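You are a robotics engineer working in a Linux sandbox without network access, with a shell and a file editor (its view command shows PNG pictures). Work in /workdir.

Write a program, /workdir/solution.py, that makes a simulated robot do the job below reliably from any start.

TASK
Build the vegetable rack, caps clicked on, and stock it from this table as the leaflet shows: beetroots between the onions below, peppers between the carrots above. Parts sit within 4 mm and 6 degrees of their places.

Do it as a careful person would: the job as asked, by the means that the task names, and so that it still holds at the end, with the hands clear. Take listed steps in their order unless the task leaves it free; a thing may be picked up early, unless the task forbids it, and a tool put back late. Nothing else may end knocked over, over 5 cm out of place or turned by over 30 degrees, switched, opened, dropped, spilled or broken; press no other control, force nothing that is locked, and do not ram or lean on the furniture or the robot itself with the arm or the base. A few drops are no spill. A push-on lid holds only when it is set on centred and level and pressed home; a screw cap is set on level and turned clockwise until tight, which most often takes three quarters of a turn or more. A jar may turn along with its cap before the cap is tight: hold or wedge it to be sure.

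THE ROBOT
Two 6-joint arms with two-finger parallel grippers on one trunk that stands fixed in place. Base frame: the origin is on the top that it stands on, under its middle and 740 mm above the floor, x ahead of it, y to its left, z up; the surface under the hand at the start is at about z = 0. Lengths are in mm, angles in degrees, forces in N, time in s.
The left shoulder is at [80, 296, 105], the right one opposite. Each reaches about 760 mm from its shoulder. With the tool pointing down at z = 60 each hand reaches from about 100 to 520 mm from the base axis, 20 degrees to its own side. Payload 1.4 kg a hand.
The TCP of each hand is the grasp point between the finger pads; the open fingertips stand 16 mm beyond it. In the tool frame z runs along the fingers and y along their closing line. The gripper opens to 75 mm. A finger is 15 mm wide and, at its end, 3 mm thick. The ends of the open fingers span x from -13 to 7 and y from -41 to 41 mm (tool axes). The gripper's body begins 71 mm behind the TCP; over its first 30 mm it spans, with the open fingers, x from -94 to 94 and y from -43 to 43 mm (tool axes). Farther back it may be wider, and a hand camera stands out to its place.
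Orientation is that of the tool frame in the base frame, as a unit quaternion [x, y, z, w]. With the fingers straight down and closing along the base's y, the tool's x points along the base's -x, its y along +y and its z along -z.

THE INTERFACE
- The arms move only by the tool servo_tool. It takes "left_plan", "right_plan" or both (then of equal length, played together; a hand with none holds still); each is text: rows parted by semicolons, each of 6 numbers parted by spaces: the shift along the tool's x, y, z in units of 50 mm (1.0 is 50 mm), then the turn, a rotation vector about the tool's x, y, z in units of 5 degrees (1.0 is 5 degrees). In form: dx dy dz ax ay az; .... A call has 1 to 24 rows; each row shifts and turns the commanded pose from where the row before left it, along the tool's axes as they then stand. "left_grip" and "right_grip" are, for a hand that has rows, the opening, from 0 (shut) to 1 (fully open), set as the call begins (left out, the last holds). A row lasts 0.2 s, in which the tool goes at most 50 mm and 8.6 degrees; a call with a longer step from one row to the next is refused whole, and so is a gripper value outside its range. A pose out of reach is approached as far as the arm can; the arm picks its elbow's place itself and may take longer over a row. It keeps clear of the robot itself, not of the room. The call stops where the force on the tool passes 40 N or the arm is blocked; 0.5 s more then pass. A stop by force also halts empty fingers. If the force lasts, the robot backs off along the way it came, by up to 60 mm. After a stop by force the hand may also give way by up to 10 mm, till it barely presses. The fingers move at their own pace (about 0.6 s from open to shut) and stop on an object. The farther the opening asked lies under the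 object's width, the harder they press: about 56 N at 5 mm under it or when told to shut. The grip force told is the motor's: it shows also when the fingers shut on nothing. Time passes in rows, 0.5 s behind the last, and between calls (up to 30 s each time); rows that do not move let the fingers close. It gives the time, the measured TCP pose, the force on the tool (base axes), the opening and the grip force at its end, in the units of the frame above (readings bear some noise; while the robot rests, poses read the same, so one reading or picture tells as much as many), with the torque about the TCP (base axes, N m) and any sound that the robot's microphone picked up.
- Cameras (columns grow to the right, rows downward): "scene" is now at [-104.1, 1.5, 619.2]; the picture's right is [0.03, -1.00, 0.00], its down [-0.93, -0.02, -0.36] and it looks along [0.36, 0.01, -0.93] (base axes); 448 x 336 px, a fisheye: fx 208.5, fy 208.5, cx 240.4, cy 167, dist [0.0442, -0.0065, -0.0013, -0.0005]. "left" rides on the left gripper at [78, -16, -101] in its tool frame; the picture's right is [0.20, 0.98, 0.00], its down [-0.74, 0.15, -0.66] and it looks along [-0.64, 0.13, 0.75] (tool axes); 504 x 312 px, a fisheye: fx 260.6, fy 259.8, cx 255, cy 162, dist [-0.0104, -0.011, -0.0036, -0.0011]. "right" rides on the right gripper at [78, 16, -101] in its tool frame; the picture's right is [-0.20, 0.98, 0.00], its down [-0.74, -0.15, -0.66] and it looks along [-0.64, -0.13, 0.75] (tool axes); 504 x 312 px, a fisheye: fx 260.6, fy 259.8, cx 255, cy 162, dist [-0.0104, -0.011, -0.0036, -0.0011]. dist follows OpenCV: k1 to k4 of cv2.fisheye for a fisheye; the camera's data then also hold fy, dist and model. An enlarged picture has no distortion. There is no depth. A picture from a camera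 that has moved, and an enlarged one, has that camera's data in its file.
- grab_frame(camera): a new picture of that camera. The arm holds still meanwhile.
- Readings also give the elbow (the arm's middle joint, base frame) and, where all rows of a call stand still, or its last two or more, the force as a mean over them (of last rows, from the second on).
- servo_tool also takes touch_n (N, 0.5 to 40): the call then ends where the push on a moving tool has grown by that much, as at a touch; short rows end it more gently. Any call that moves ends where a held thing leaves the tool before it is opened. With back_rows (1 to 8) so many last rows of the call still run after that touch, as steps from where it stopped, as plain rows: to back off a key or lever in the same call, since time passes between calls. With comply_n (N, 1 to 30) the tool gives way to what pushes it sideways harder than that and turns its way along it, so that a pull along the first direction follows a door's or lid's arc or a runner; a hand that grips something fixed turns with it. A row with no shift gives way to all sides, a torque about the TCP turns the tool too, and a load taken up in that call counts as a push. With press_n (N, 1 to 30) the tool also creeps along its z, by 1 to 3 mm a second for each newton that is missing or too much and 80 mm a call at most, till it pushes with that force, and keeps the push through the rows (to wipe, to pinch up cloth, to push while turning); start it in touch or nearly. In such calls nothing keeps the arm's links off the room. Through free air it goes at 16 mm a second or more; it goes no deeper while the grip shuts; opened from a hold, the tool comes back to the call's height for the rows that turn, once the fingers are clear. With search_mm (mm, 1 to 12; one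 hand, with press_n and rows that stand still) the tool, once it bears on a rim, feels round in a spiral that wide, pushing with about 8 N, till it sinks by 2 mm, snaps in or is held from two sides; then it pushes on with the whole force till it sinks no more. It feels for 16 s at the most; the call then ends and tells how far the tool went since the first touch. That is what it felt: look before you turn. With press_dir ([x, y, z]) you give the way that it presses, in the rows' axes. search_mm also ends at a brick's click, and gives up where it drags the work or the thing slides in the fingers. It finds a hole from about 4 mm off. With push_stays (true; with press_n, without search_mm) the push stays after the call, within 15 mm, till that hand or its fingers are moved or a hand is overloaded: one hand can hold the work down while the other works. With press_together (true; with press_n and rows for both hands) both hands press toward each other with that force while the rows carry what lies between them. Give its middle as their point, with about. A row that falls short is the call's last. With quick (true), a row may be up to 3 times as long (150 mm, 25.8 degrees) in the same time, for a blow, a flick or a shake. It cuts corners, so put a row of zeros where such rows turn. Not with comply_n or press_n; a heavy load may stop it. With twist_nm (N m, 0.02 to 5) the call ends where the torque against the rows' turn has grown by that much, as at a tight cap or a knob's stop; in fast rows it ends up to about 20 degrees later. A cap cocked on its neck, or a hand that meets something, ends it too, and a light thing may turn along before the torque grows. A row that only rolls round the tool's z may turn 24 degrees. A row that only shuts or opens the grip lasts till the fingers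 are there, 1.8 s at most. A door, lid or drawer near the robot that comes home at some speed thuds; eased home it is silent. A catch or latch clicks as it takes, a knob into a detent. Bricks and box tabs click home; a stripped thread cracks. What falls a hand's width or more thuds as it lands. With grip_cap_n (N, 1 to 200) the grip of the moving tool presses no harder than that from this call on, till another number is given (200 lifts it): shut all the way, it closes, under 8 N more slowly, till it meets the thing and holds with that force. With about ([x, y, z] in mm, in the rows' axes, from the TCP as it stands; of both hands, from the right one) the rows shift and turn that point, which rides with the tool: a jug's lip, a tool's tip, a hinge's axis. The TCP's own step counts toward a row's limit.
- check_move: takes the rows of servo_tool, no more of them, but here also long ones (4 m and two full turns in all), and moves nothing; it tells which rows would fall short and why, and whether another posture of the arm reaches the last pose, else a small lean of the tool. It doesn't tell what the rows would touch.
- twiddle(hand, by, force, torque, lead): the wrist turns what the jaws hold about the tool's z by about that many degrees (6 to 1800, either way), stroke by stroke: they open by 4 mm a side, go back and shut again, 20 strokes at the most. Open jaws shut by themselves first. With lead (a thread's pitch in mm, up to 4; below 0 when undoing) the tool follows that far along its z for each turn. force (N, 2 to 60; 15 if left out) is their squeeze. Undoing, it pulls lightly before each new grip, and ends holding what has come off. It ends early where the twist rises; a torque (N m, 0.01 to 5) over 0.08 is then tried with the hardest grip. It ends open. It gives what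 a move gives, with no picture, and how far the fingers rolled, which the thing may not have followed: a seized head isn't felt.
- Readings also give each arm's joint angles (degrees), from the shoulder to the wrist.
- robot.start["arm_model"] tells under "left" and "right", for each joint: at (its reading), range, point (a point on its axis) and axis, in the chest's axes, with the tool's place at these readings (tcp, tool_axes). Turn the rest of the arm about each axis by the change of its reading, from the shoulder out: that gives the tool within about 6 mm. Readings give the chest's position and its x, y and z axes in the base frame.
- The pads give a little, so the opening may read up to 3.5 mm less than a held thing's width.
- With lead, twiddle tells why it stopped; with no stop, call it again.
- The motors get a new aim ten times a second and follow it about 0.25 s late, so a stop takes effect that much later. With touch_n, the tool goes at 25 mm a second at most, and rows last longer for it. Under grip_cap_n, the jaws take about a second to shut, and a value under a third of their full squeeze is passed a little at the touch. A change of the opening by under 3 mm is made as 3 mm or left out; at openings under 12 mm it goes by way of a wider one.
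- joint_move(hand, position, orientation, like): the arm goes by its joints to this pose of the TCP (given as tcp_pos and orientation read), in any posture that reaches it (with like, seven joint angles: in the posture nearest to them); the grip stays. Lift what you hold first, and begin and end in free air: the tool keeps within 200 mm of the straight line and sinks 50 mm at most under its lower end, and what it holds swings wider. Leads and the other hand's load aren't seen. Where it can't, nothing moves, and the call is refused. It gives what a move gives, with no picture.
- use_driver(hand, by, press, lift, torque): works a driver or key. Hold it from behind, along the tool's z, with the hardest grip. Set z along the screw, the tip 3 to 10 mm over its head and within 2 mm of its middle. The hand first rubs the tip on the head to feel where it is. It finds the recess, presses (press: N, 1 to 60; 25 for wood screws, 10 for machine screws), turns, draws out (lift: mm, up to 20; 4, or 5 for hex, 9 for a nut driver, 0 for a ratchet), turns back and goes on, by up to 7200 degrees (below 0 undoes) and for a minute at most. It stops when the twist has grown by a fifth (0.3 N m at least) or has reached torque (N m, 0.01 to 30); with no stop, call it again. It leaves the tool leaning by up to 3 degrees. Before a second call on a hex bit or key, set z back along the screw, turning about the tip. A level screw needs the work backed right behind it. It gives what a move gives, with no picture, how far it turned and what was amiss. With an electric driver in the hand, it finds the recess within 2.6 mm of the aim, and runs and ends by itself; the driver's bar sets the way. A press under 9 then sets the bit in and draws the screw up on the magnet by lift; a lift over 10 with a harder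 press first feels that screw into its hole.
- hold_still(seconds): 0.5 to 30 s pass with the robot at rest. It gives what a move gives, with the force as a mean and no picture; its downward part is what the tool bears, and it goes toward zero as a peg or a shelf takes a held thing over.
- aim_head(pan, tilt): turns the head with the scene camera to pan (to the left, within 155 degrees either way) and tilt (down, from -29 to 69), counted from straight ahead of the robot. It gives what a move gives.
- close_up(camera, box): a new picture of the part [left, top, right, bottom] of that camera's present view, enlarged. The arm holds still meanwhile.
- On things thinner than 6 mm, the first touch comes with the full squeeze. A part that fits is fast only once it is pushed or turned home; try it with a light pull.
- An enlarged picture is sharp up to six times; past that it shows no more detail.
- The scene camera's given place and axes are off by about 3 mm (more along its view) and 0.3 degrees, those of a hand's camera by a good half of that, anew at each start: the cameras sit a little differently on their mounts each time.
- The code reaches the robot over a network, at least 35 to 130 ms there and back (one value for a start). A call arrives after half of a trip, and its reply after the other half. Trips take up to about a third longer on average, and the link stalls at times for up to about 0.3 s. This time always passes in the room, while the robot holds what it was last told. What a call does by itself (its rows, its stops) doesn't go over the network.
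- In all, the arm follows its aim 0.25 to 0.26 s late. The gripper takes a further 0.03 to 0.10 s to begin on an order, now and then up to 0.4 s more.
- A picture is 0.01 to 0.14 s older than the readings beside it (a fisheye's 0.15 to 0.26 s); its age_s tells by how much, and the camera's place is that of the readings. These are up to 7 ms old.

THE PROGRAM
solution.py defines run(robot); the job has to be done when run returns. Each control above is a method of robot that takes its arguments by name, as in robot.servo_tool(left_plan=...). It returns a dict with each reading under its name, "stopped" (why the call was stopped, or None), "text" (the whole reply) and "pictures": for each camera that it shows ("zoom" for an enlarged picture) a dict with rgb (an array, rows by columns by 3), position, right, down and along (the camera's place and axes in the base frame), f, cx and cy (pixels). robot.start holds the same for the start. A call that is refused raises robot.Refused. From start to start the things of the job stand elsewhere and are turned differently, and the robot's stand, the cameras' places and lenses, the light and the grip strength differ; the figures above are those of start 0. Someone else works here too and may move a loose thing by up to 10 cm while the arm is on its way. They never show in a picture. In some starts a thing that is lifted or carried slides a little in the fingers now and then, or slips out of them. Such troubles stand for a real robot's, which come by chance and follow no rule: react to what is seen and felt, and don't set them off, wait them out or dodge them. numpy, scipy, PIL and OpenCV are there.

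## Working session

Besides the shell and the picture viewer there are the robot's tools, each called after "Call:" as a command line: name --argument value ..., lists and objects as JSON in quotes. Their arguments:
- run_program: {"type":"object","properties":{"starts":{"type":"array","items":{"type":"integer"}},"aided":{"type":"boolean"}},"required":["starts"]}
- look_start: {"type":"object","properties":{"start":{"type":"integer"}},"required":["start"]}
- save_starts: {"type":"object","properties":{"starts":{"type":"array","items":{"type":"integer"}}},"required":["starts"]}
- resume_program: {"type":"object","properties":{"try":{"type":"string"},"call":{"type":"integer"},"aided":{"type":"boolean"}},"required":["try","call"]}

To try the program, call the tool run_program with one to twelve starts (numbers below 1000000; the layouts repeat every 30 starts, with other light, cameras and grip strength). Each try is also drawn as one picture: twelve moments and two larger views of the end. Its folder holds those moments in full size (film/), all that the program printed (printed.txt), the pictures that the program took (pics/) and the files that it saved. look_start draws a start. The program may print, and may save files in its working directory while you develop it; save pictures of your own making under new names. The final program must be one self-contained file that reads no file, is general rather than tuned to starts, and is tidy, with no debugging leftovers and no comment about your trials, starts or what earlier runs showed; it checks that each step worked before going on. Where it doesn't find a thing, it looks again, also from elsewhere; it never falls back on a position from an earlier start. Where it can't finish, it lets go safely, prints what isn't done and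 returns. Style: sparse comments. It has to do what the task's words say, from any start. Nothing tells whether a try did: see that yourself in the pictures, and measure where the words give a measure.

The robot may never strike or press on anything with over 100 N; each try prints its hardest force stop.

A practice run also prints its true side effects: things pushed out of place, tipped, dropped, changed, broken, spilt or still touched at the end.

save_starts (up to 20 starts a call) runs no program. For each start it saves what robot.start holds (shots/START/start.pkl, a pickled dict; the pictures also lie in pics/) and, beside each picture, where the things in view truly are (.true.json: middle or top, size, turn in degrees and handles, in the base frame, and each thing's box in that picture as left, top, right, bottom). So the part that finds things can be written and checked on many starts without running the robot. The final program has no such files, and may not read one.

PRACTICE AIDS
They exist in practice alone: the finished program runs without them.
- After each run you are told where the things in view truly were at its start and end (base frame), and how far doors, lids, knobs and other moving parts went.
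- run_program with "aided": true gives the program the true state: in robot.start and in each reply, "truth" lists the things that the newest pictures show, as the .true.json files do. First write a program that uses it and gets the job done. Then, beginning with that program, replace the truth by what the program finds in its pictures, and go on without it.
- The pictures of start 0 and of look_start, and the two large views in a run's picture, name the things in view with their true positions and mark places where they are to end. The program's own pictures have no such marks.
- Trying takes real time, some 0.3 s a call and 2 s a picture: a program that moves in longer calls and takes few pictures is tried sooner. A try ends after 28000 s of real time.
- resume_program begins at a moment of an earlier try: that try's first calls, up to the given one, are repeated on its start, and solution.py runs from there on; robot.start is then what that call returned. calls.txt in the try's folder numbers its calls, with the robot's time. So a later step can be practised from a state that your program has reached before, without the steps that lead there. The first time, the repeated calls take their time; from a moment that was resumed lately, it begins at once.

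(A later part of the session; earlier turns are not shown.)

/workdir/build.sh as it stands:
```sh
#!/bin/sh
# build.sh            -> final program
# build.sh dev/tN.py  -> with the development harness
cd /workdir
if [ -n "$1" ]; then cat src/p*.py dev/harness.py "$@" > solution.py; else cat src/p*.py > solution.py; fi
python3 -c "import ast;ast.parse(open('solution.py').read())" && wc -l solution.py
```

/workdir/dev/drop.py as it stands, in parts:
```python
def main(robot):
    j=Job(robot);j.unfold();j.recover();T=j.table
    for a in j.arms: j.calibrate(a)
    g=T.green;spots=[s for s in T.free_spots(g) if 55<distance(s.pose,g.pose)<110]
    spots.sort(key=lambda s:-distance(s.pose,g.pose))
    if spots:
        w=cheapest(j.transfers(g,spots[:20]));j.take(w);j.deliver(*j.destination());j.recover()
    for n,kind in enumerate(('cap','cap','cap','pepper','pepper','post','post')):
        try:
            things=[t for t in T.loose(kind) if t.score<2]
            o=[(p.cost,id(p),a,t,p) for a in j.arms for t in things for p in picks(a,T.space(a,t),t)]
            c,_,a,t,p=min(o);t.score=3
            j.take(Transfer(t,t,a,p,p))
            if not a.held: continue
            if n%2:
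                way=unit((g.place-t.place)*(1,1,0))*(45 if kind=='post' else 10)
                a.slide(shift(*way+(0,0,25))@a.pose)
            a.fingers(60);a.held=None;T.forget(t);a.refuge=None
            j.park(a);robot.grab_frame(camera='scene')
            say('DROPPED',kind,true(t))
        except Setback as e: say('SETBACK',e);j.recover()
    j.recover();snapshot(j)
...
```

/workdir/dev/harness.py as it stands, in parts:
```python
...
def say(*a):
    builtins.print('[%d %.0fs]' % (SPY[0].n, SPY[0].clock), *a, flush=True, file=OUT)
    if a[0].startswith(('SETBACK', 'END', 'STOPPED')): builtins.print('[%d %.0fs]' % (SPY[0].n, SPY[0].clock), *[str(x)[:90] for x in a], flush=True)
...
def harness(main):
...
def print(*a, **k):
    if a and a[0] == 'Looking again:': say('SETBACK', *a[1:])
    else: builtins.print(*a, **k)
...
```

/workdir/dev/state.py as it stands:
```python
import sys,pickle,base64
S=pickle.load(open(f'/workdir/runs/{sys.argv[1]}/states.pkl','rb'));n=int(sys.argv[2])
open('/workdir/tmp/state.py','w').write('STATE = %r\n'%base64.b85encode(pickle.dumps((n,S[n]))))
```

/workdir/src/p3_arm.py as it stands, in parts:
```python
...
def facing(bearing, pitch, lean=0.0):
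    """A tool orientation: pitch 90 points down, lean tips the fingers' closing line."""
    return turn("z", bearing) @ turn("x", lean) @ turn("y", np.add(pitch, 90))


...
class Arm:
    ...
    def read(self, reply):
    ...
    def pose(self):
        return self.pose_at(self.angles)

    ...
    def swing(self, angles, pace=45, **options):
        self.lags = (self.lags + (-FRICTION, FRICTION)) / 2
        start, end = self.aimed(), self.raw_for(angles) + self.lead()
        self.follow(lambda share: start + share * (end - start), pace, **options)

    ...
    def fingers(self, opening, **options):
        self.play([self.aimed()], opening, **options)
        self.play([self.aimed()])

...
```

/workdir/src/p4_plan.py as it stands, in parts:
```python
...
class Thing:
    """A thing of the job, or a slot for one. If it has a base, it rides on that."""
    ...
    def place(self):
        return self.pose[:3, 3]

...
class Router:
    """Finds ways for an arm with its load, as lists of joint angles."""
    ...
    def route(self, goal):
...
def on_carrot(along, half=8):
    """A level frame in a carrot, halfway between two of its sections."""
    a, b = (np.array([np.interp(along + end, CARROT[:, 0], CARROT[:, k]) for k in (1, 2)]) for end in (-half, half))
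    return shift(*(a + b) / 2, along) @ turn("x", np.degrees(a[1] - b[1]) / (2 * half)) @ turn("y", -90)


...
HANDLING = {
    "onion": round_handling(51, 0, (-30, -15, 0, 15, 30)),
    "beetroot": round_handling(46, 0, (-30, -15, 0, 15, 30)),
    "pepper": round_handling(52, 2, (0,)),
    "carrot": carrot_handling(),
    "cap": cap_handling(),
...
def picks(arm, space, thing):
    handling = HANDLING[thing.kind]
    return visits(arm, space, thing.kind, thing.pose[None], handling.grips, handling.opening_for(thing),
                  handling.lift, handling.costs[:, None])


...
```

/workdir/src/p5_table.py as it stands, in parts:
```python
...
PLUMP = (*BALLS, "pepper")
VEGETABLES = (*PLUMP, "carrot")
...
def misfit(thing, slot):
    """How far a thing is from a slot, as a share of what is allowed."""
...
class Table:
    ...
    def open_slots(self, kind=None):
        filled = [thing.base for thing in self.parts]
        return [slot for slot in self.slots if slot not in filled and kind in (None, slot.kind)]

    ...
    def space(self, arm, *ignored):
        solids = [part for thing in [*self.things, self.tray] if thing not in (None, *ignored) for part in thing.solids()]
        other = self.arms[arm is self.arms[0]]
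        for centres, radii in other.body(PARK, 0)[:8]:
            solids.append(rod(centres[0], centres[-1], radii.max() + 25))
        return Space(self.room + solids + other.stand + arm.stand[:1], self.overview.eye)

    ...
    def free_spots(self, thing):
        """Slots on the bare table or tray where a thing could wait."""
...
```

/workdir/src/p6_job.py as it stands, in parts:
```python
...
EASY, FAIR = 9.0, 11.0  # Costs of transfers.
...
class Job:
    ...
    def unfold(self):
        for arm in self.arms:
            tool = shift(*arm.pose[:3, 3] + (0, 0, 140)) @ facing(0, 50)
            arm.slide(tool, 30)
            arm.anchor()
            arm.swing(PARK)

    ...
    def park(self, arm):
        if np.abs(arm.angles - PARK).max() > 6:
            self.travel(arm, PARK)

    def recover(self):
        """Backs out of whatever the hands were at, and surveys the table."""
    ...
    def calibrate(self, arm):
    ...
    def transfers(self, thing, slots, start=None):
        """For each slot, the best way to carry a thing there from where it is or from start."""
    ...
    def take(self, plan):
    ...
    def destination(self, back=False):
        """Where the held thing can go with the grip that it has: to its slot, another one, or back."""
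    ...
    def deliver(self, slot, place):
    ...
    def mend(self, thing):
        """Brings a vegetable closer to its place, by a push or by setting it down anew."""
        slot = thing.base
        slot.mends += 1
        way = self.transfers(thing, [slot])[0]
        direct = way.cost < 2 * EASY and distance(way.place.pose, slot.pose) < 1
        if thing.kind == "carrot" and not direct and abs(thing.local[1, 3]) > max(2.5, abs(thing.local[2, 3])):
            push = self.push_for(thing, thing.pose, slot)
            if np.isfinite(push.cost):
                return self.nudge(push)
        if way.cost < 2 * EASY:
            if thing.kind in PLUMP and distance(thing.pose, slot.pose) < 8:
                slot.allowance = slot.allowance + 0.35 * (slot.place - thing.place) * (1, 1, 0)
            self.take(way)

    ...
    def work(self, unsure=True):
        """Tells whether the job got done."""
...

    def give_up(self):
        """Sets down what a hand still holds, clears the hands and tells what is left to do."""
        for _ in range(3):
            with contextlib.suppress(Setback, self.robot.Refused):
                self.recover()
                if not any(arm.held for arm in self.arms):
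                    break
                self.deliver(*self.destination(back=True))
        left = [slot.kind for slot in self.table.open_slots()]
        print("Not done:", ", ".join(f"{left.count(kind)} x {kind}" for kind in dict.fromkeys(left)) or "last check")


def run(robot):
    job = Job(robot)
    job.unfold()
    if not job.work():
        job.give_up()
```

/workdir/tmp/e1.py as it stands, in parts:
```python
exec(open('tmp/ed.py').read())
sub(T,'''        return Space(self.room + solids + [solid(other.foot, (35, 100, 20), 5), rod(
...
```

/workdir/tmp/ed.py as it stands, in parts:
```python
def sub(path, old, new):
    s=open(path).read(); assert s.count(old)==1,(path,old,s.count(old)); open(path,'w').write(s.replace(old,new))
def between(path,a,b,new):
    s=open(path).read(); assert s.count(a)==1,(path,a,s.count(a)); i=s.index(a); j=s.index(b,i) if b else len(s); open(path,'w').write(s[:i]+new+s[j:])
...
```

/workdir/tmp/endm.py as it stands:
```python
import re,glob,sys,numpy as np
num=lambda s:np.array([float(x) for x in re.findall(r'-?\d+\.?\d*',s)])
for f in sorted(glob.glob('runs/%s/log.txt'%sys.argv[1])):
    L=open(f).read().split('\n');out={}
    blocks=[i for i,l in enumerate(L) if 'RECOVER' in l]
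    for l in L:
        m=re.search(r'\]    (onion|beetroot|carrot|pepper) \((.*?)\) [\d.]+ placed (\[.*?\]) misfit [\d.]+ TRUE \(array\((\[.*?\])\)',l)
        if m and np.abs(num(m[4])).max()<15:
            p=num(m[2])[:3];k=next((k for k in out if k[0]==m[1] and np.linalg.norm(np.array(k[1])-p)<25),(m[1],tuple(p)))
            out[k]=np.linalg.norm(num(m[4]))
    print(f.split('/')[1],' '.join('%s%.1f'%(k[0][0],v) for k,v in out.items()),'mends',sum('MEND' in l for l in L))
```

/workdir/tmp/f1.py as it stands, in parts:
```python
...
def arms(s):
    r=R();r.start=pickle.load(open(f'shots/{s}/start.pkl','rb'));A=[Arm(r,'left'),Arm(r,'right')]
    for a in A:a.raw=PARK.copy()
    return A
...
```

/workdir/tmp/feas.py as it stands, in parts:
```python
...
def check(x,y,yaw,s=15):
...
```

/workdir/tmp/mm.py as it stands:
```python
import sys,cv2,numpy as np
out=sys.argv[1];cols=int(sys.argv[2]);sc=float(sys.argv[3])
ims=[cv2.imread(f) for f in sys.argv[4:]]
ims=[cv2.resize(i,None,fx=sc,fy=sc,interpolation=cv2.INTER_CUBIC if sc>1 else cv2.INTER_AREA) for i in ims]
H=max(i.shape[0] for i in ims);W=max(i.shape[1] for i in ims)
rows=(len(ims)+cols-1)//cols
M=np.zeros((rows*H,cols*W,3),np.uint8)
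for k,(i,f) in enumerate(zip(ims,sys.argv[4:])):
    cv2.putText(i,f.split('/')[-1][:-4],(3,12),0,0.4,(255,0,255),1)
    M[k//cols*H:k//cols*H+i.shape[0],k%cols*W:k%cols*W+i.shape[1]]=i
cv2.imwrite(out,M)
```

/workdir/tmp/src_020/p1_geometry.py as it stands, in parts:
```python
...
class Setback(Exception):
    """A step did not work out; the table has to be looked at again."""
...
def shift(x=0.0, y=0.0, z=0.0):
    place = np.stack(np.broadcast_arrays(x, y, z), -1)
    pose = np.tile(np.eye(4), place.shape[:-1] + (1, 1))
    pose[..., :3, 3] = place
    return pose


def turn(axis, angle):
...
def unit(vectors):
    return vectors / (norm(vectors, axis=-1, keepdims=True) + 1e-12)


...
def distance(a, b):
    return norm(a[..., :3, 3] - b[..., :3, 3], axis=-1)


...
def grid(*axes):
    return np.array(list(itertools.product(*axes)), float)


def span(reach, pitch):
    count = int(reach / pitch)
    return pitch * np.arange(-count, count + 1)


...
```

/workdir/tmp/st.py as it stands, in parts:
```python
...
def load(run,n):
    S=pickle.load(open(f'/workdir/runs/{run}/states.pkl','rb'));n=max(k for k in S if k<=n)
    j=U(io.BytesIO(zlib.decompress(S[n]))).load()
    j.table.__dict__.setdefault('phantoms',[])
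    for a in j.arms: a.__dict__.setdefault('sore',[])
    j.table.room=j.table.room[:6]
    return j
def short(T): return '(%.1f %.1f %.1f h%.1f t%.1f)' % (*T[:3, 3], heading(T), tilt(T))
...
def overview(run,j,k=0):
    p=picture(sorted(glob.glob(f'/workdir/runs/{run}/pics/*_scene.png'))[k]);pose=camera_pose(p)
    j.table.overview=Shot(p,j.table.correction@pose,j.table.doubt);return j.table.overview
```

```bash
cd /workdir && sed -n '/^\[847 1269s\] TAKE/,/PLACED/p' runs/028_start131/log.txt | cut -c1-250; cat tmp/st.py; ls runs/028_start131/f8[6-9]*
```

```text
[847 1269s] TAKE left carrot (520.5 206.9 14.0 h-89.7 t90.0) -> (236.8 61.1 144.5 h81.1 t90.1) slot cost 2.0 3.9 pitch 71 72 [ 18  34  87  42  89 -70] [ 66   2  97  66 100 -31]
[847 1269s]    route right 1 0.0s gaps [25.9 77.3]
[849 1278s]    route left 1 0.1s gaps [111.3  26.5]
[852 1286s]    fit carrot cam504 m1.00 (519.4 214.5 14.0 h132.1 t90.0) moved [-0.  -2.  -0.   0.   0.  -0.5] sd [1.4 1.9 0.4 0.3 0.3 0.3]
[852 1286s]    recheck carrot (519.4 214.5 14.0 h132.1 t90.0) ([522.0, 207.0, 14.0], array([ 2.6, -7.5,  0. ]), 91.0, 9)
[853 1289s]    slide z47 err [ 0.7 -3.4 -0.8  0.2  0.1 -0.1] F [-2.2 -0.1  1.9] open 46.4
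[854 1291s]    slide z26 err [-1.5 -2.1 -4.2  0.4  0.8 -0.1] F [-6.1  1.3  0.3] open 46.4
[859 1297s]    settle err [ 3.4 -3.4  3.3 -0.3 -0.7 -0.3] F [-0.8  0.9 -1.3]
[861 1300s]    fingers 0 -> 28.2 17.1
[862 1302s]    slide z61 err [ 1.3  0.7  0.1  0.1 -0.1  0. ] F [-6.4  1.9 -3.8] open 26.9 part [1.3 0.7 0.1]
[862 1302s] SNAP 862
[862 1302s]    route left 7 1.3s gaps [20.8 24.4 29.2 32.7 50.6 34.  22.7 11.5]
[870 1317s]    fit yellow cam448 m0.93 (186.3 67.1 126.5 h83.0 t0.3) moved [-0.9 -0.1  0.   0.1 -0.2  0. ] sd [0.5 0.4 0.7 0.2 0.3 0.1]
[871 1317s]    fit yellow cam504 m0.82 (187.9 66.7 126.6 h83.4 t0.3) moved [ 1.6 -0.4  0.  -0.1 -0.1  0.3] sd [0.1 0.1 0.1 0.1 0.1 0.1]
[871 1317s]    fit yellow cam504 m0.82 (187.9 66.7 126.6 h83.4 t0.4) moved [-0.  -0.   0.  -0.  -0.1  0. ] sd [0.1 0.1 0.2 0.2 0.3 0.1]
[871 1317s]    learn left 14 miss [-0.8 -0.1  0.1  0.2  0.1 -0.4] tcp moved [-0.1  0.1 -0.2] left [-0.6 -0.2  0.1  0.2  0.1 -0.3]
[872 1317s]    fit carrot cam504 m1.00 (237.0 68.3 184.8 h120.5 t92.2) moved [-0.4 -0.1  0.   0.7  0.1 -1. ] sd [0.6 0.8 0.9 0.7 0.6 0.4]
[872 1317s]    fit yellow cam504 m0.83 (187.6 66.8 126.6 h83.3 t0.3) moved [ 1.3 -0.3  0.  -0.1 -0.   0.3] sd [0.1 0.1 0.1 0.1 0.1 0.1]
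[873 1317s]    fit carrot cam448 m0.75 (235.4 67.4 183.3 h124.7 t91.8) moved [-0.4 -0.8 -1.5 -0.5 -0.  -0.3] sd [0.6 0.7 0.8 0.6 0.6 0.4]
[873 1317s]    gauge (235.4 67.4 183.3 h124.7 t91.8) grip moved [-2.  -1.  -1.5  0.4  0.1 -1.6] TRUE ([239.0, 60.0, 180.0], array([ 3.6, -7.4, -3.3]), 82.0, 5) (array([ 1.8, -1. ,  0.5]),)
[874 1320s]    slide z174 err [ 1.  -0.4 -3.5  0.6  0.7 -0.1] F [ 2.2 -3.   2.3] open 26.9 part [ 0.9 -0.2 -3.3]
[875 1322s]    slide z164 err [ 1.1 -0.3 -0.9  0.3 -0.1 -0. ] F [ 1.9 -3.5  3.6] open 26.9 part [ 1.1 -0.3 -0.8]
[879 1327s]    settle err [ 0.5 -0.4 -0.4 -0.1 -0.   0. ] F [ 1.6 -0.7 -1.3] part [ 0.5 -0.4 -0.4]
[880 1329s]    slide z158 err [ 2.1  0.4  4.5 -0.8 -0.5  0.2] F [-1.  -0.2  2.5] open 26.9 part [2.2 0.2 4.3]
[882 1331s]    fingers 36.4 -> 35.8 0.1
[883 1334s]    slide z224 err [ 1.7 -1.2 -5.7  0.2  0.4 -0.2] F [ 0.5  3.  -3.6] open 35.8
[884 1334s]    fit carrot cam504 m1.00 (241.9 57.6 144.6 h-109.2 t90.0) moved [ 3.9 -3.6  0.1 -0.   0.  -0. ] sd [1.1 1.4 0.4 0.3 0.3 0.3]
[884 1334s]    recheck carrot (241.9 57.6 144.6 h-109.2 t90.0) ([244.0, 54.0, 144.0], array([ 2.1, -3.6, -0.6]), 83.0, 10)
[884 1334s] PLACED carrot (241.9 57.6 144.6 h-109.2 t90.0) local [ 0.2 -6.4 -2.6] misfit 1.74 TRUE (array([ 0. , -5.9, -4.2]), 83.0, 10)
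import sys,pickle,glob,io,zlib
for f in sorted(glob.glob('/workdir/src/p*.py')): exec(open(f).read())
np.set_printoptions(precision=1,suppress=True,linewidth=200)
class U(pickle.Unpickler):
    def persistent_load(s,i): return None if i in('robot','none') else globals()[i]
def load(run,n):
    S=pickle.load(open(f'/workdir/runs/{run}/states.pkl','rb'));n=max(k for k in S if k<=n)
    j=U(io.BytesIO(zlib.decompress(S[n]))).load()
    j.table.__dict__.setdefault('phantoms',[])
    for a in j.arms: a.__dict__.setdefault('sore',[])
    j.table.room=j.table.room[:6]
    return j
def short(T): return '(%.1f %.1f %.1f h%.1f t%.1f)' % (*T[:3, 3], heading(T), tilt(T))
def pitch(T): return np.degrees(np.arcsin(-T[2, 2]))
def log(run): return {n:(name,kw,r,aims) for n,name,kw,r,aims in pickle.load(open(f'/workdir/runs/{run}/log.pkl','rb'))}
import json
from PIL import Image
def picture(path):
    p=json.load(open(path[:-4]+'.json'));p['rgb']=np.array(Image.open(path).convert('RGB'));return p
def overview(run,j,k=0):
    p=picture(sorted(glob.glob(f'/workdir/runs/{run}/pics/*_scene.png'))[k]);pose=camera_pose(p)
    j.table.overview=Shot(p,j.table.correction@pose,j.table.doubt);return j.table.overview
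runs/028_start131/f870_yellow.jpg
runs/028_start131/f871_yellow.jpg
runs/028_start131/f872_carrot.jpg
runs/028_start131/f872_yellow.jpg
runs/028_start131/f873_carrot.jpg
runs/028_start131/f884_carrot.jpg
runs/028_start131/f888_green.jpg
runs/028_start131/f889_yellow.jpg
runs/028_start131/f890_carrot.jpg
runs/028_start131/f891_carrot.jpg
runs/028_start131/f899_carrot.jpg
```

```bash
cd /workdir && python3 tmp/mm.py tmp/a.png 3 0.85 runs/028_start131/f852_carrot.jpg runs/028_start131/f872_carrot.jpg runs/028_start131/f873_carrot.jpg runs/028_start131/f884_carrot.jpg runs/028_start131/f890_carrot.jpg runs/028_start131/f891_carrot.jpg
```

```text
(no output)
```

View /workdir/tmp/a.png

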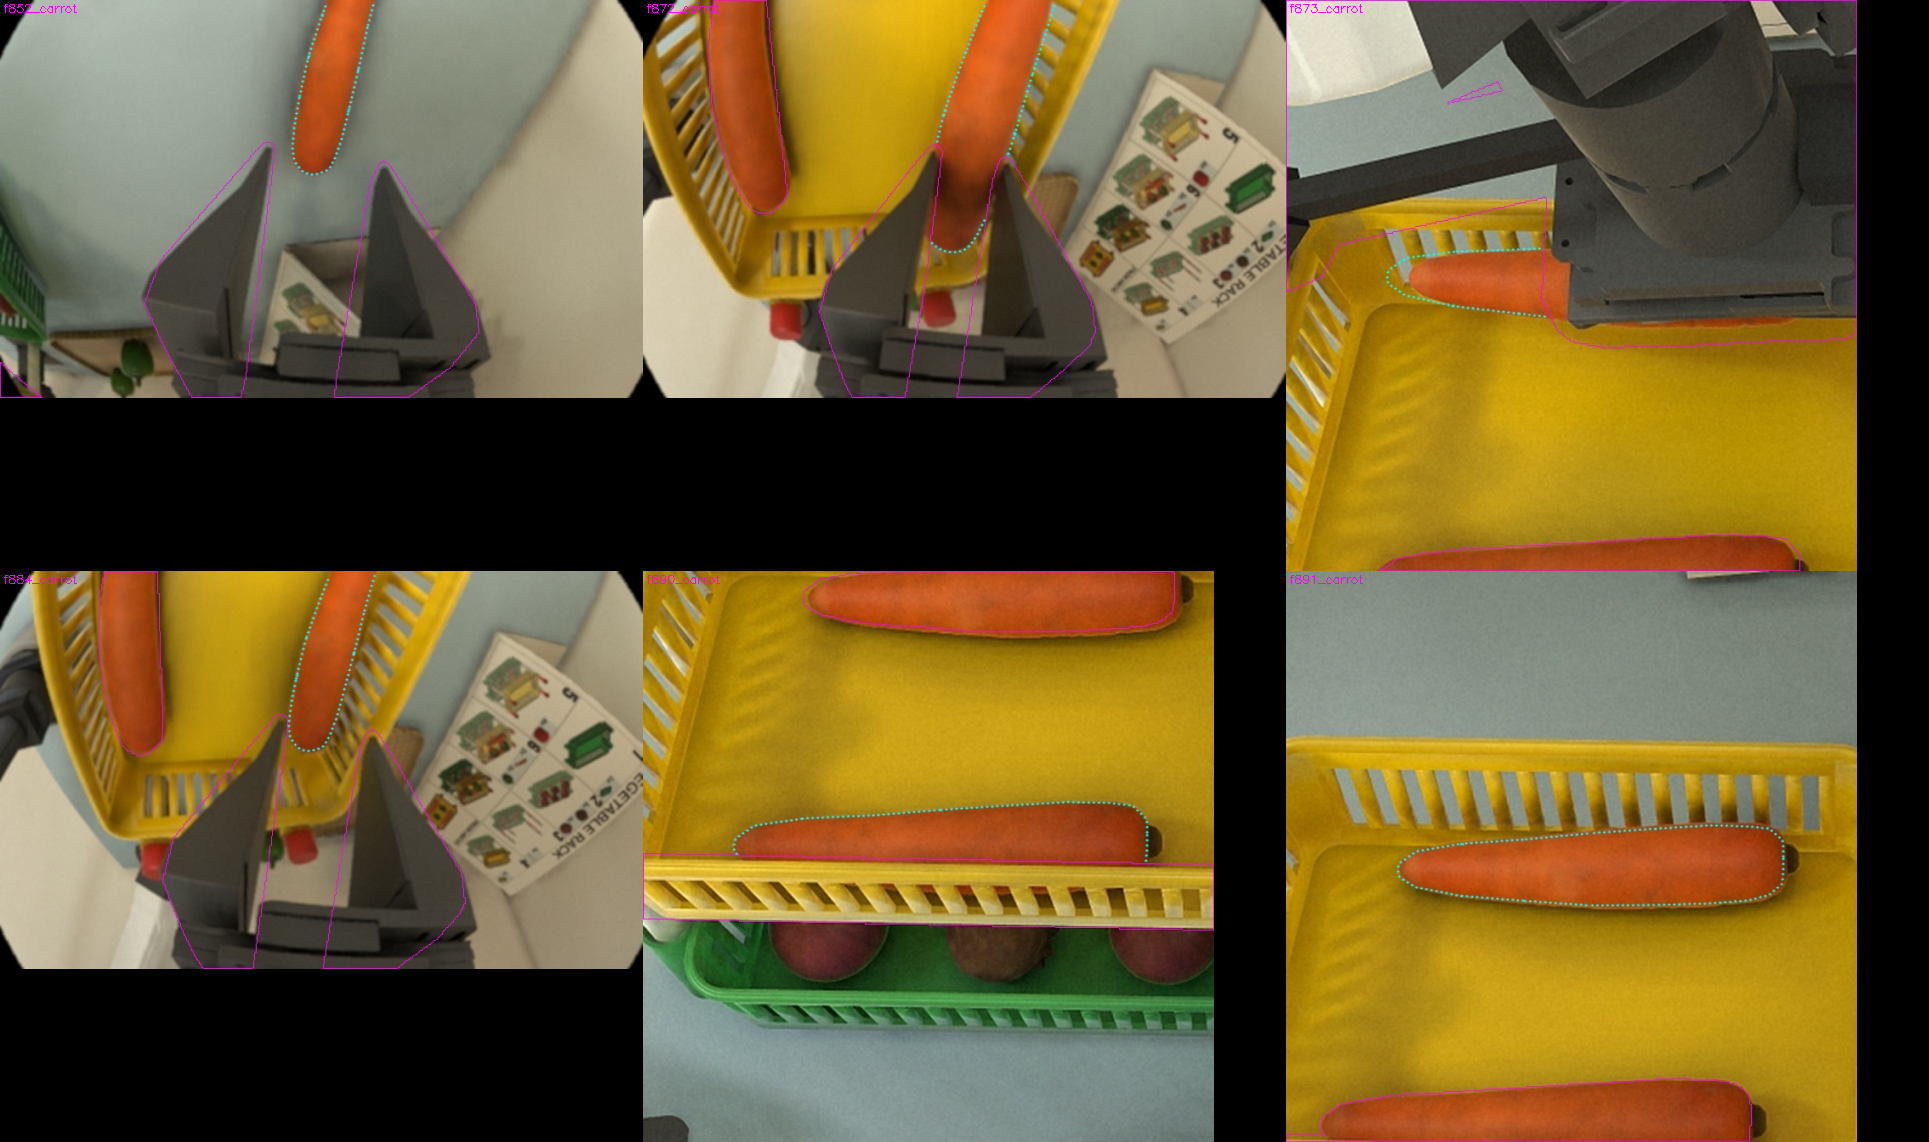

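```bash
cd /workdir && cat > tmp/c131.py <<'EOF'
exec(open('tmp/st.py').read())
run='028_start131';j=load(run,932);overview(run,j);T=j.table
c=[t for t in T.things if t.kind=='carrot'];c=max(c,key=lambda t:misfit(t,t.base));print(c.local[:3,3],short(c.pose))
H=HANDLING['carrot']
def test(tag):
    for a in j.arms:
        p=picks(a,T.space(a,c),c);k=np.argmin([x.cost for x in p]);print(tag,a.name,'pick',round(p[k].cost,1),'n',sum(np.isfinite(x.cost) for x in p),end=' | ')
    w=j.transfers(c,[c.base])[0];print('transfer',round(w.cost,1),w.place and distance(w.place.pose,c.base.pose).round(1))
test('now')
for o in (34,32,30,28):
    H.opening_for=lambda t,o=o:o;test('open%d'%o)
for depth in (13,16):
  for o in (36,32):
    pitch_, bearing, along, lean = grid(np.arange(45, 136, 7.5), (0, 180), span(40, 20), span(25.5, 8.5)).T
    H.grips = on_carrot(along) @ shift(z=1) @ turn("x", lean) @ facing(bearing, pitch_) @ shift(1, 0, -depth);H.costs=((pitch_ - 85) / 35) ** 2 + ((along - 15) / 50) ** 2
    H.opening_for=lambda t,o=o:o;test('depth%d open%d'%(depth,o))
EOF
OMP_NUM_THREADS=1 python3 tmp/c131.py
```

```text
[ 0.3 -5.9 -4.5] (241.3 55.8 144.3 h-124.1 t89.5)
now left pick inf n 0 | now right pick inf n 0 | transfer inf None
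open34 left pick inf n 0 | open34 right pick inf n 0 | transfer inf None
open32 left pick inf n 0 | open32 right pick inf n 0 | transfer inf None
open30 left pick 4.8 n 10 | open30 right pick 5.8 n 5 | transfer 6.7 0.0
open28 left pick 3.9 n 16 | open28 right pick 4.8 n 9 | transfer 5.8 0.0
depth13 open36 left pick 4.9 n 4 | depth13 open36 right pick inf n 0 | transfer 6.3 0.0
depth13 open32 left pick 3.3 n 28 | depth13 open32 right pick 4.3 n 16 | transfer 4.4 0.0
depth16 open36 left pick 2.7 n 19 | depth16 open36 right pick 3.7 n 9 | transfer 3.4 0.0
depth16 open32 left pick 1.7 n 42 | depth16 open32 right pick 2.4 n 28 | transfer 2.3 0.0
```

```bash
cd /workdir && cat > tmp/e2.py <<'EOF'
exec(open('tmp/ed.py').read())
sub(J,'''        if way.cost < 2 * EASY:
            if thing.kind in PLUMP and''','''        aside = unit(thing.local[:3, 3] * (thing.kind in PLUMP, 1, 0))
        for shove in (3, 5, 7):  # A finger that has no room beside the thing shoves it a little as it goes in.
            if way.cost > 2 * EASY and misfit(thing, slot) > 0.8:
                way = self.transfers(thing, [slot], Thing(thing.kind, shift(*-shove * aside) @ thing.local, slot))[0]
        if way.cost < 2 * EASY:
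            if thing.kind in PLUMP and''')
between(J,'''    def give_up(self):''','''def run(robot):''','''    def give_up(self):
        """Sets down what a hand still holds and clears the hands."""
        for _ in range(3):
            with contextlib.suppress(Setback, self.robot.Refused):
                self.recover()
                if not any(arm.held for arm in self.arms):
                    break
                self.deliver(*self.destination(back=True))

    def faults(self):
        """What is left to do, in words."""
        return ([f"a {slot.kind} is not in its place" for slot in self.table.open_slots()]
                + [f"a {thing.kind} lies off its place" for thing in self.table.parts
                   if thing.kind in VEGETABLES and thing.base and misfit(thing, thing.base) > 1])


''')
sub(J,'''    if not job.work():
        job.give_up()
''','''    if not job.work():
        job.give_up()
        print("Gave up before the last check.")
    for fault in job.faults():
        print("Not done:", fault)
''')
EOF
cat tmp/ed.py; python3 tmp/e2.py && tail -32 src/p6_job.py; cat dev/resume.py; python3 dev/state.py runs/028_start131 932 && ./build.sh tmp/state.py dev/resume.py
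```

```text
def sub(path, old, new):
    s=open(path).read(); assert s.count(old)==1,(path,old,s.count(old)); open(path,'w').write(s.replace(old,new))
def between(path,a,b,new):
    s=open(path).read(); assert s.count(a)==1,(path,a,s.count(a)); i=s.index(a); j=s.index(b,i) if b else len(s); open(path,'w').write(s[:i]+new+s[j:])
G,V,A,P,T,J=['/workdir/src/'+n+'.py' for n in ('p1_geometry','p2_vision','p3_arm','p4_plan','p5_table','p6_job')]
                    return True
            except (Setback, self.robot.Refused) as setback:
                print("Looking again:", setback)
                unsure, setbacks = True, setbacks + 1
                if setbacks == SETBACKS:
                    break
        return False

    def give_up(self):
        """Sets down what a hand still holds and clears the hands."""
        for _ in range(3):
            with contextlib.suppress(Setback, self.robot.Refused):
                self.recover()
                if not any(arm.held for arm in self.arms):
                    break
                self.deliver(*self.destination(back=True))

    def faults(self):
        """What is left to do, in words."""
        return ([f"a {slot.kind} is not in its place" for slot in self.table.open_slots()]
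                + [f"a {thing.kind} lies off its place" for thing in self.table.parts
                   if thing.kind in VEGETABLES and thing.base and misfit(thing, thing.base) > 1])


def run(robot):
    job = Job(robot)
    job.unfold()
    if not job.work():
        job.give_up()
        print("Gave up before the last check.")
    for fault in job.faults():
        print("Not done:", fault)
SETBACKS=4
def main(robot):
    j=restore(robot); j.work(False)
run=harness(main)Traceback (most recent call last):
  File "/workdir/dev/state.py", line 2, in <module>
    S=pickle.load(open(f'/workdir/runs/{sys.argv[1]}/states.pkl','rb'));n=int(sys.argv[2])
                  ~~~~^^^^^^^^^^^^^^^^^^^^^^^^^^^^^^^^^^^^^^^^^^^^^^^^
FileNotFoundError: [Errno 2] No such file or directory: '/workdir/runs/runs/028_start131/states.pkl'
```

```bash
cd /workdir && cat dev/state.py; grep -n "SNAP 9[0-9][0-9]" runs/028_start131/log.txt | head; python3 dev/state.py 028_start131 918 && ./build.sh tmp/state.py dev/resume.py
```

```text
import sys,pickle,base64
S=pickle.load(open(f'/workdir/runs/{sys.argv[1]}/states.pkl','rb'));n=int(sys.argv[2])
open('/workdir/tmp/state.py','w').write('STATE = %r\n'%base64.b85encode(pickle.dumps((n,S[n]))))
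1180:[904 1362s] SNAP 904
1199:[918 1377s] SNAP 918
1200:[918 1377s] SNAP 918
1230:[932 1386s] SNAP 932
1232:[932 1386s] SNAP 932
1234:[932 1386s] SNAP 932
1236:[932 1386s] SNAP 932
1238:[932 1386s] SNAP 932
1240:[932 1386s] SNAP 932
1242:[932 1386s] SNAP 932
2328 solution.py
```

Call:
resume_program --try "028_start131" --call 918 --aided true

```text
start 131: the program ran to its end; ended at 1587 s after 152 calls; force stops 0; side effects: none; picture: runs/029_start131/film.png
truly, at the start (base frame, mm): green basket middle [232.0, 60.0, 31.0], turned -93.0 degrees; yellow basket middle [314.0, 300.0, 31.0], turned 1.0 degrees; rack post middle [289.0, 472.0, 101.0], turned -100.0 degrees; rack post middle [348.0, 462.0, 101.0], turned -100.0 degrees; rack post middle [407.0, 451.0, 101.0], turned -100.0 degrees; rack post middle [466.0, 441.0, 101.0], turned -100.0 degrees; red onion middle [220.0, -234.0, 29.0], turned -83.0 degrees; red onion middle [331.0, -296.0, 29.0], turned 77.0 degrees; red onion middle [334.0, -380.0, 29.0], turned 117.0 degrees; red onion middle [421.0, -294.0, 29.0], turned -163.0 degrees; beetroot middle [229.0, -312.0, 27.0], turned -45.0 degrees; beetroot middle [420.0, -208.0, 27.0], turned 155.0 degrees; green pepper middle [236.0, -398.0, 42.0], turned -5.0 degrees; green pepper middle [320.0, -219.0, 42.0], turned 35.0 degrees; carrot middle [361.0, 104.0, 14.0], turned -85.0 degrees; carrot middle [458.0, 63.0, 14.0], turned 88.0 degrees
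truly, at the end (base frame, mm): green basket middle [189.0, 66.0, 31.0], turned -97.0 degrees; yellow basket middle [189.0, 66.0, 157.0], turned -97.0 degrees; rack post middle [223.0, -66.0, 107.0], turned 170.0 degrees; rack post middle [124.0, -53.0, 107.0], turned -162.0 degrees; rack post middle [254.0, 186.0, 107.0], turned -157.0 degrees; red onion middle [162.0, 142.0, 29.0], turned 160.0 degrees; red onion middle [146.0, -2.0, 29.0], turned 150.0 degrees; beetroot middle [154.0, 69.0, 27.0], turned -91.0 degrees; green pepper middle [195.0, 110.0, 168.0], turned 152.0 degrees; green pepper middle [183.0, 21.0, 168.0], turned 69.0 degrees; carrot middle [240.0, 60.0, 144.0], turned 83.0 degrees; carrot middle [138.0, 73.0, 144.0], turned 83.0 degrees; post cap middle [154.0, 198.0, 199.0], turned -30.0 degrees; post cap middle [223.0, -65.0, 199.0], turned -96.0 degrees; post cap middle [124.0, -53.0, 200.0], turned -50.0 degrees; post cap middle [254.0, 186.0, 200.0], turned -78.0 degrees
[1070 1585s] END real 259s
```

```bash
cd /workdir && grep -E "TAKE|PLACED|SETB|MEND|NUDGE|slide|settle|fingers|gauge" runs/029_start131/log.txt | cut -c1-200 | head -22; python3 tmp/endm.py '029_*'
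```

```text
[931 1385s] MEND carrot [ 0.3 -5.8 -4.6] misfit 1.85 0 TRUE (array([ 0. , -7. , -5.1]), 83.0, 10)
[931 1385s] TAKE left carrot (241.3 55.8 144.3 h-126.7 t89.6) -> (236.1 61.0 144.6 h168.1 t90.0) slot cost 4.4 6.3 pitch 72 72 [ 66   3  96  66  99 -32] [ 66   2  97  66 100 -31]
[935 1400s]    slide z178 err [ 0.7 -0.5 -2.8  0.3  0.3 -0.3] F [-0.9 -0.2  1. ] open 35.8
[936 1402s]    slide z156 err [ 0.6 -0.5 -1.7  0.1 -0.  -0. ] F [-0.3 -0.6  1.8] open 35.8
[936 1402s]    settle err [ 0.6 -0.5 -1.7  0.1 -0.  -0. ] F [-0.3 -0.6  1.8]
[938 1404s]    fingers 0 -> 29.4 17.8
[939 1406s]    slide z185 err [ 1.7 -1.4 -3.5  0.3  0.   0.1] F [-1.1  3.4 -3.9] open 29.4 part [ 1.7 -1.3 -3.4]
[944 1408s]    gauge (237.6 58.7 184.1 h99.4 t91.5) grip moved [ 0.3 -1.9 -1.   1.2 -0.2 -2.2] TRUE ([240.0, 57.0, 185.0], array([ 2.4, -1.7,  0.9]), 81.0, 10) (array([ 1.7, -1.3, -0.7]),)
[945 1411s]    slide z169 err [ 0.3 -0.7 -4.5  0.5  0.4 -0.4] F [ 2.  -4.2  1.1] open 29.4 part [ 0.3 -0.6 -4.5]
[946 1412s]    slide z159 err [-0.2 -1.5 -2.9  0.4  0.4 -0.3] F [ 1.1 -2.7  1.2] open 29.4 part [-0.2 -1.4 -2.9]
[950 1418s]    settle err [ 0.4 -0.4  0.1 -0.  -0.  -0.3] F [ 0.3  3.4 -3.2] part [ 0.5 -0.4  0.1]
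[951 1419s]    slide z154 err [ 0.9 -1.2  0.1 -0.2 -0.4 -0.1] F [-0.3  2.  -1. ] open 29.4 part [ 1.  -1.2  0.1]
[953 1421s]    fingers 38.9 -> 38.4 0.0
[954 1424s]    slide z215 err [ 1.  -0.9 -5.3  0.6  0.4  0.1] F [-1.   3.7 -5. ] open 38.4
[955 1424s] PLACED carrot (238.5 61.8 144.7 h101.4 t90.0) local [ 0.1 -2.4  1. ] misfit 0.65 TRUE (array([ 0. , -1.5, -0.7]), 83.0, 10)
[967 1433s] TAKE right pepper (318.6 -217.3 42.0 h0.0 t0.0) -> (181.5 23.3 168.7 h53.0 t0.1) slot cost 0.2 0.3 pitch 70 70 [ 18  -9 130  40  89  -2] [71  7 84 70 95 17]
[971 1446s]    slide z71 err [-2.4 -0.5 -1.4 -0.1  0.6  0.1] F [-1.5  0.9  2.6] open 69.1
[972 1448s]    slide z49 err [-3.2 -0.  -2.6 -0.1  0.5  0.2] F [-1.2  0.3  1.4] open 69.1
[973 1449s]    settle err [-0.3  0.1  0.1  0.1  0.1  0. ] F [-3.8 -0.6 -2.4]
[975 1453s]    fingers 0 -> 47.0 17.2
[976 1456s]    slide z95 err [-0.7 -0.4 -1.3  0.   0.1  0. ] F [ 2.   1.2 -1.9] open 47.0 part [-0.7 -0.4 -1.3]
[982 1464s]    gauge (182.5 27.7 214.4 h52.4 t1.4) grip moved [ 0.9  2.1 -1.   0.   0.1 -0.1] TRUE ([185.0, 25.0, 215.0], array([ 2.5, -2.7,  0.6]), 67.0, 4) (array([ 1.9, -1. , -0.8]),)
029_start131 o2.3 o1.2 o0.5 b1.7 c1.7 c1.4 p0.7 p1.5 mends 2
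```

```bash
cd /workdir && cat > dev/stress.py <<'EOF'
SETBACKS=8
SLIPKINDS=('onion','beetroot','carrot')
def main(robot):
    j=Job(robot);j.unfold();T=j.table
    rng=np.random.default_rng(int(abs(robot.start['left_tcp_pos'][0]*1000+robot.start['right_tcp_pos'][1]*10)))
    for _ in range(3):
        try:
            j.recover()
            for a in j.arms: j.calibrate(a)
            g=T.green;spots=[s for s in T.free_spots(g) if 40<distance(s.pose,g.pose)<100];rng.shuffle(spots)
            ways=[w for w in j.transfers(g,spots[:12]) if w.cost<6] if spots and MOVE else []
            if ways: j.take(ways[0]);j.deliver(*j.destination())
            break
        except Setback as e: say('SETBACK',e)
    kind=SLIPKINDS[rng.integers(len(SLIPKINDS))];state={'n':rng.integers(2),'share':rng.choice([0,rng.uniform()])}
    _travel=Job.travel
    def travel(self,arm,angles,opening=None):
        if arm.held and arm.held.kind==kind:
            state['n']-=1
            if state['n']==-1:
                self.park(self.arms[arm is self.arms[0]])
                way=[arm.angles]+Router(arm,self.table.space(arm),arm.opening,self.rng).route(angles)
                s=state['share']*(len(way)-1);k=int(s)
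                for w in way[1:k+1]: arm.refuge=arm.angles;arm.swing(w,32)
                if s>0: arm.refuge=arm.angles;arm.swing(way[k]+(s-k)*(way[k+1]-way[k]),32)
                say('SLIP',kind,short(arm.pose@arm.grip));builtins.print('SLIP',kind,short(arm.pose@arm.grip))
                arm.fingers(arm.opening+14);arm.fingers(0);arm.adrift=True
                raise Setback('simulated slip')
        return _travel(self,arm,angles,opening)
    Job.travel=travel
    if not j.work(): j.give_up();print('GAVE UP')
    print(j.faults())
MOVE=True
run=harness(main)
EOF
./build.sh dev/stress.py
```

```text
2357 solution.py
```

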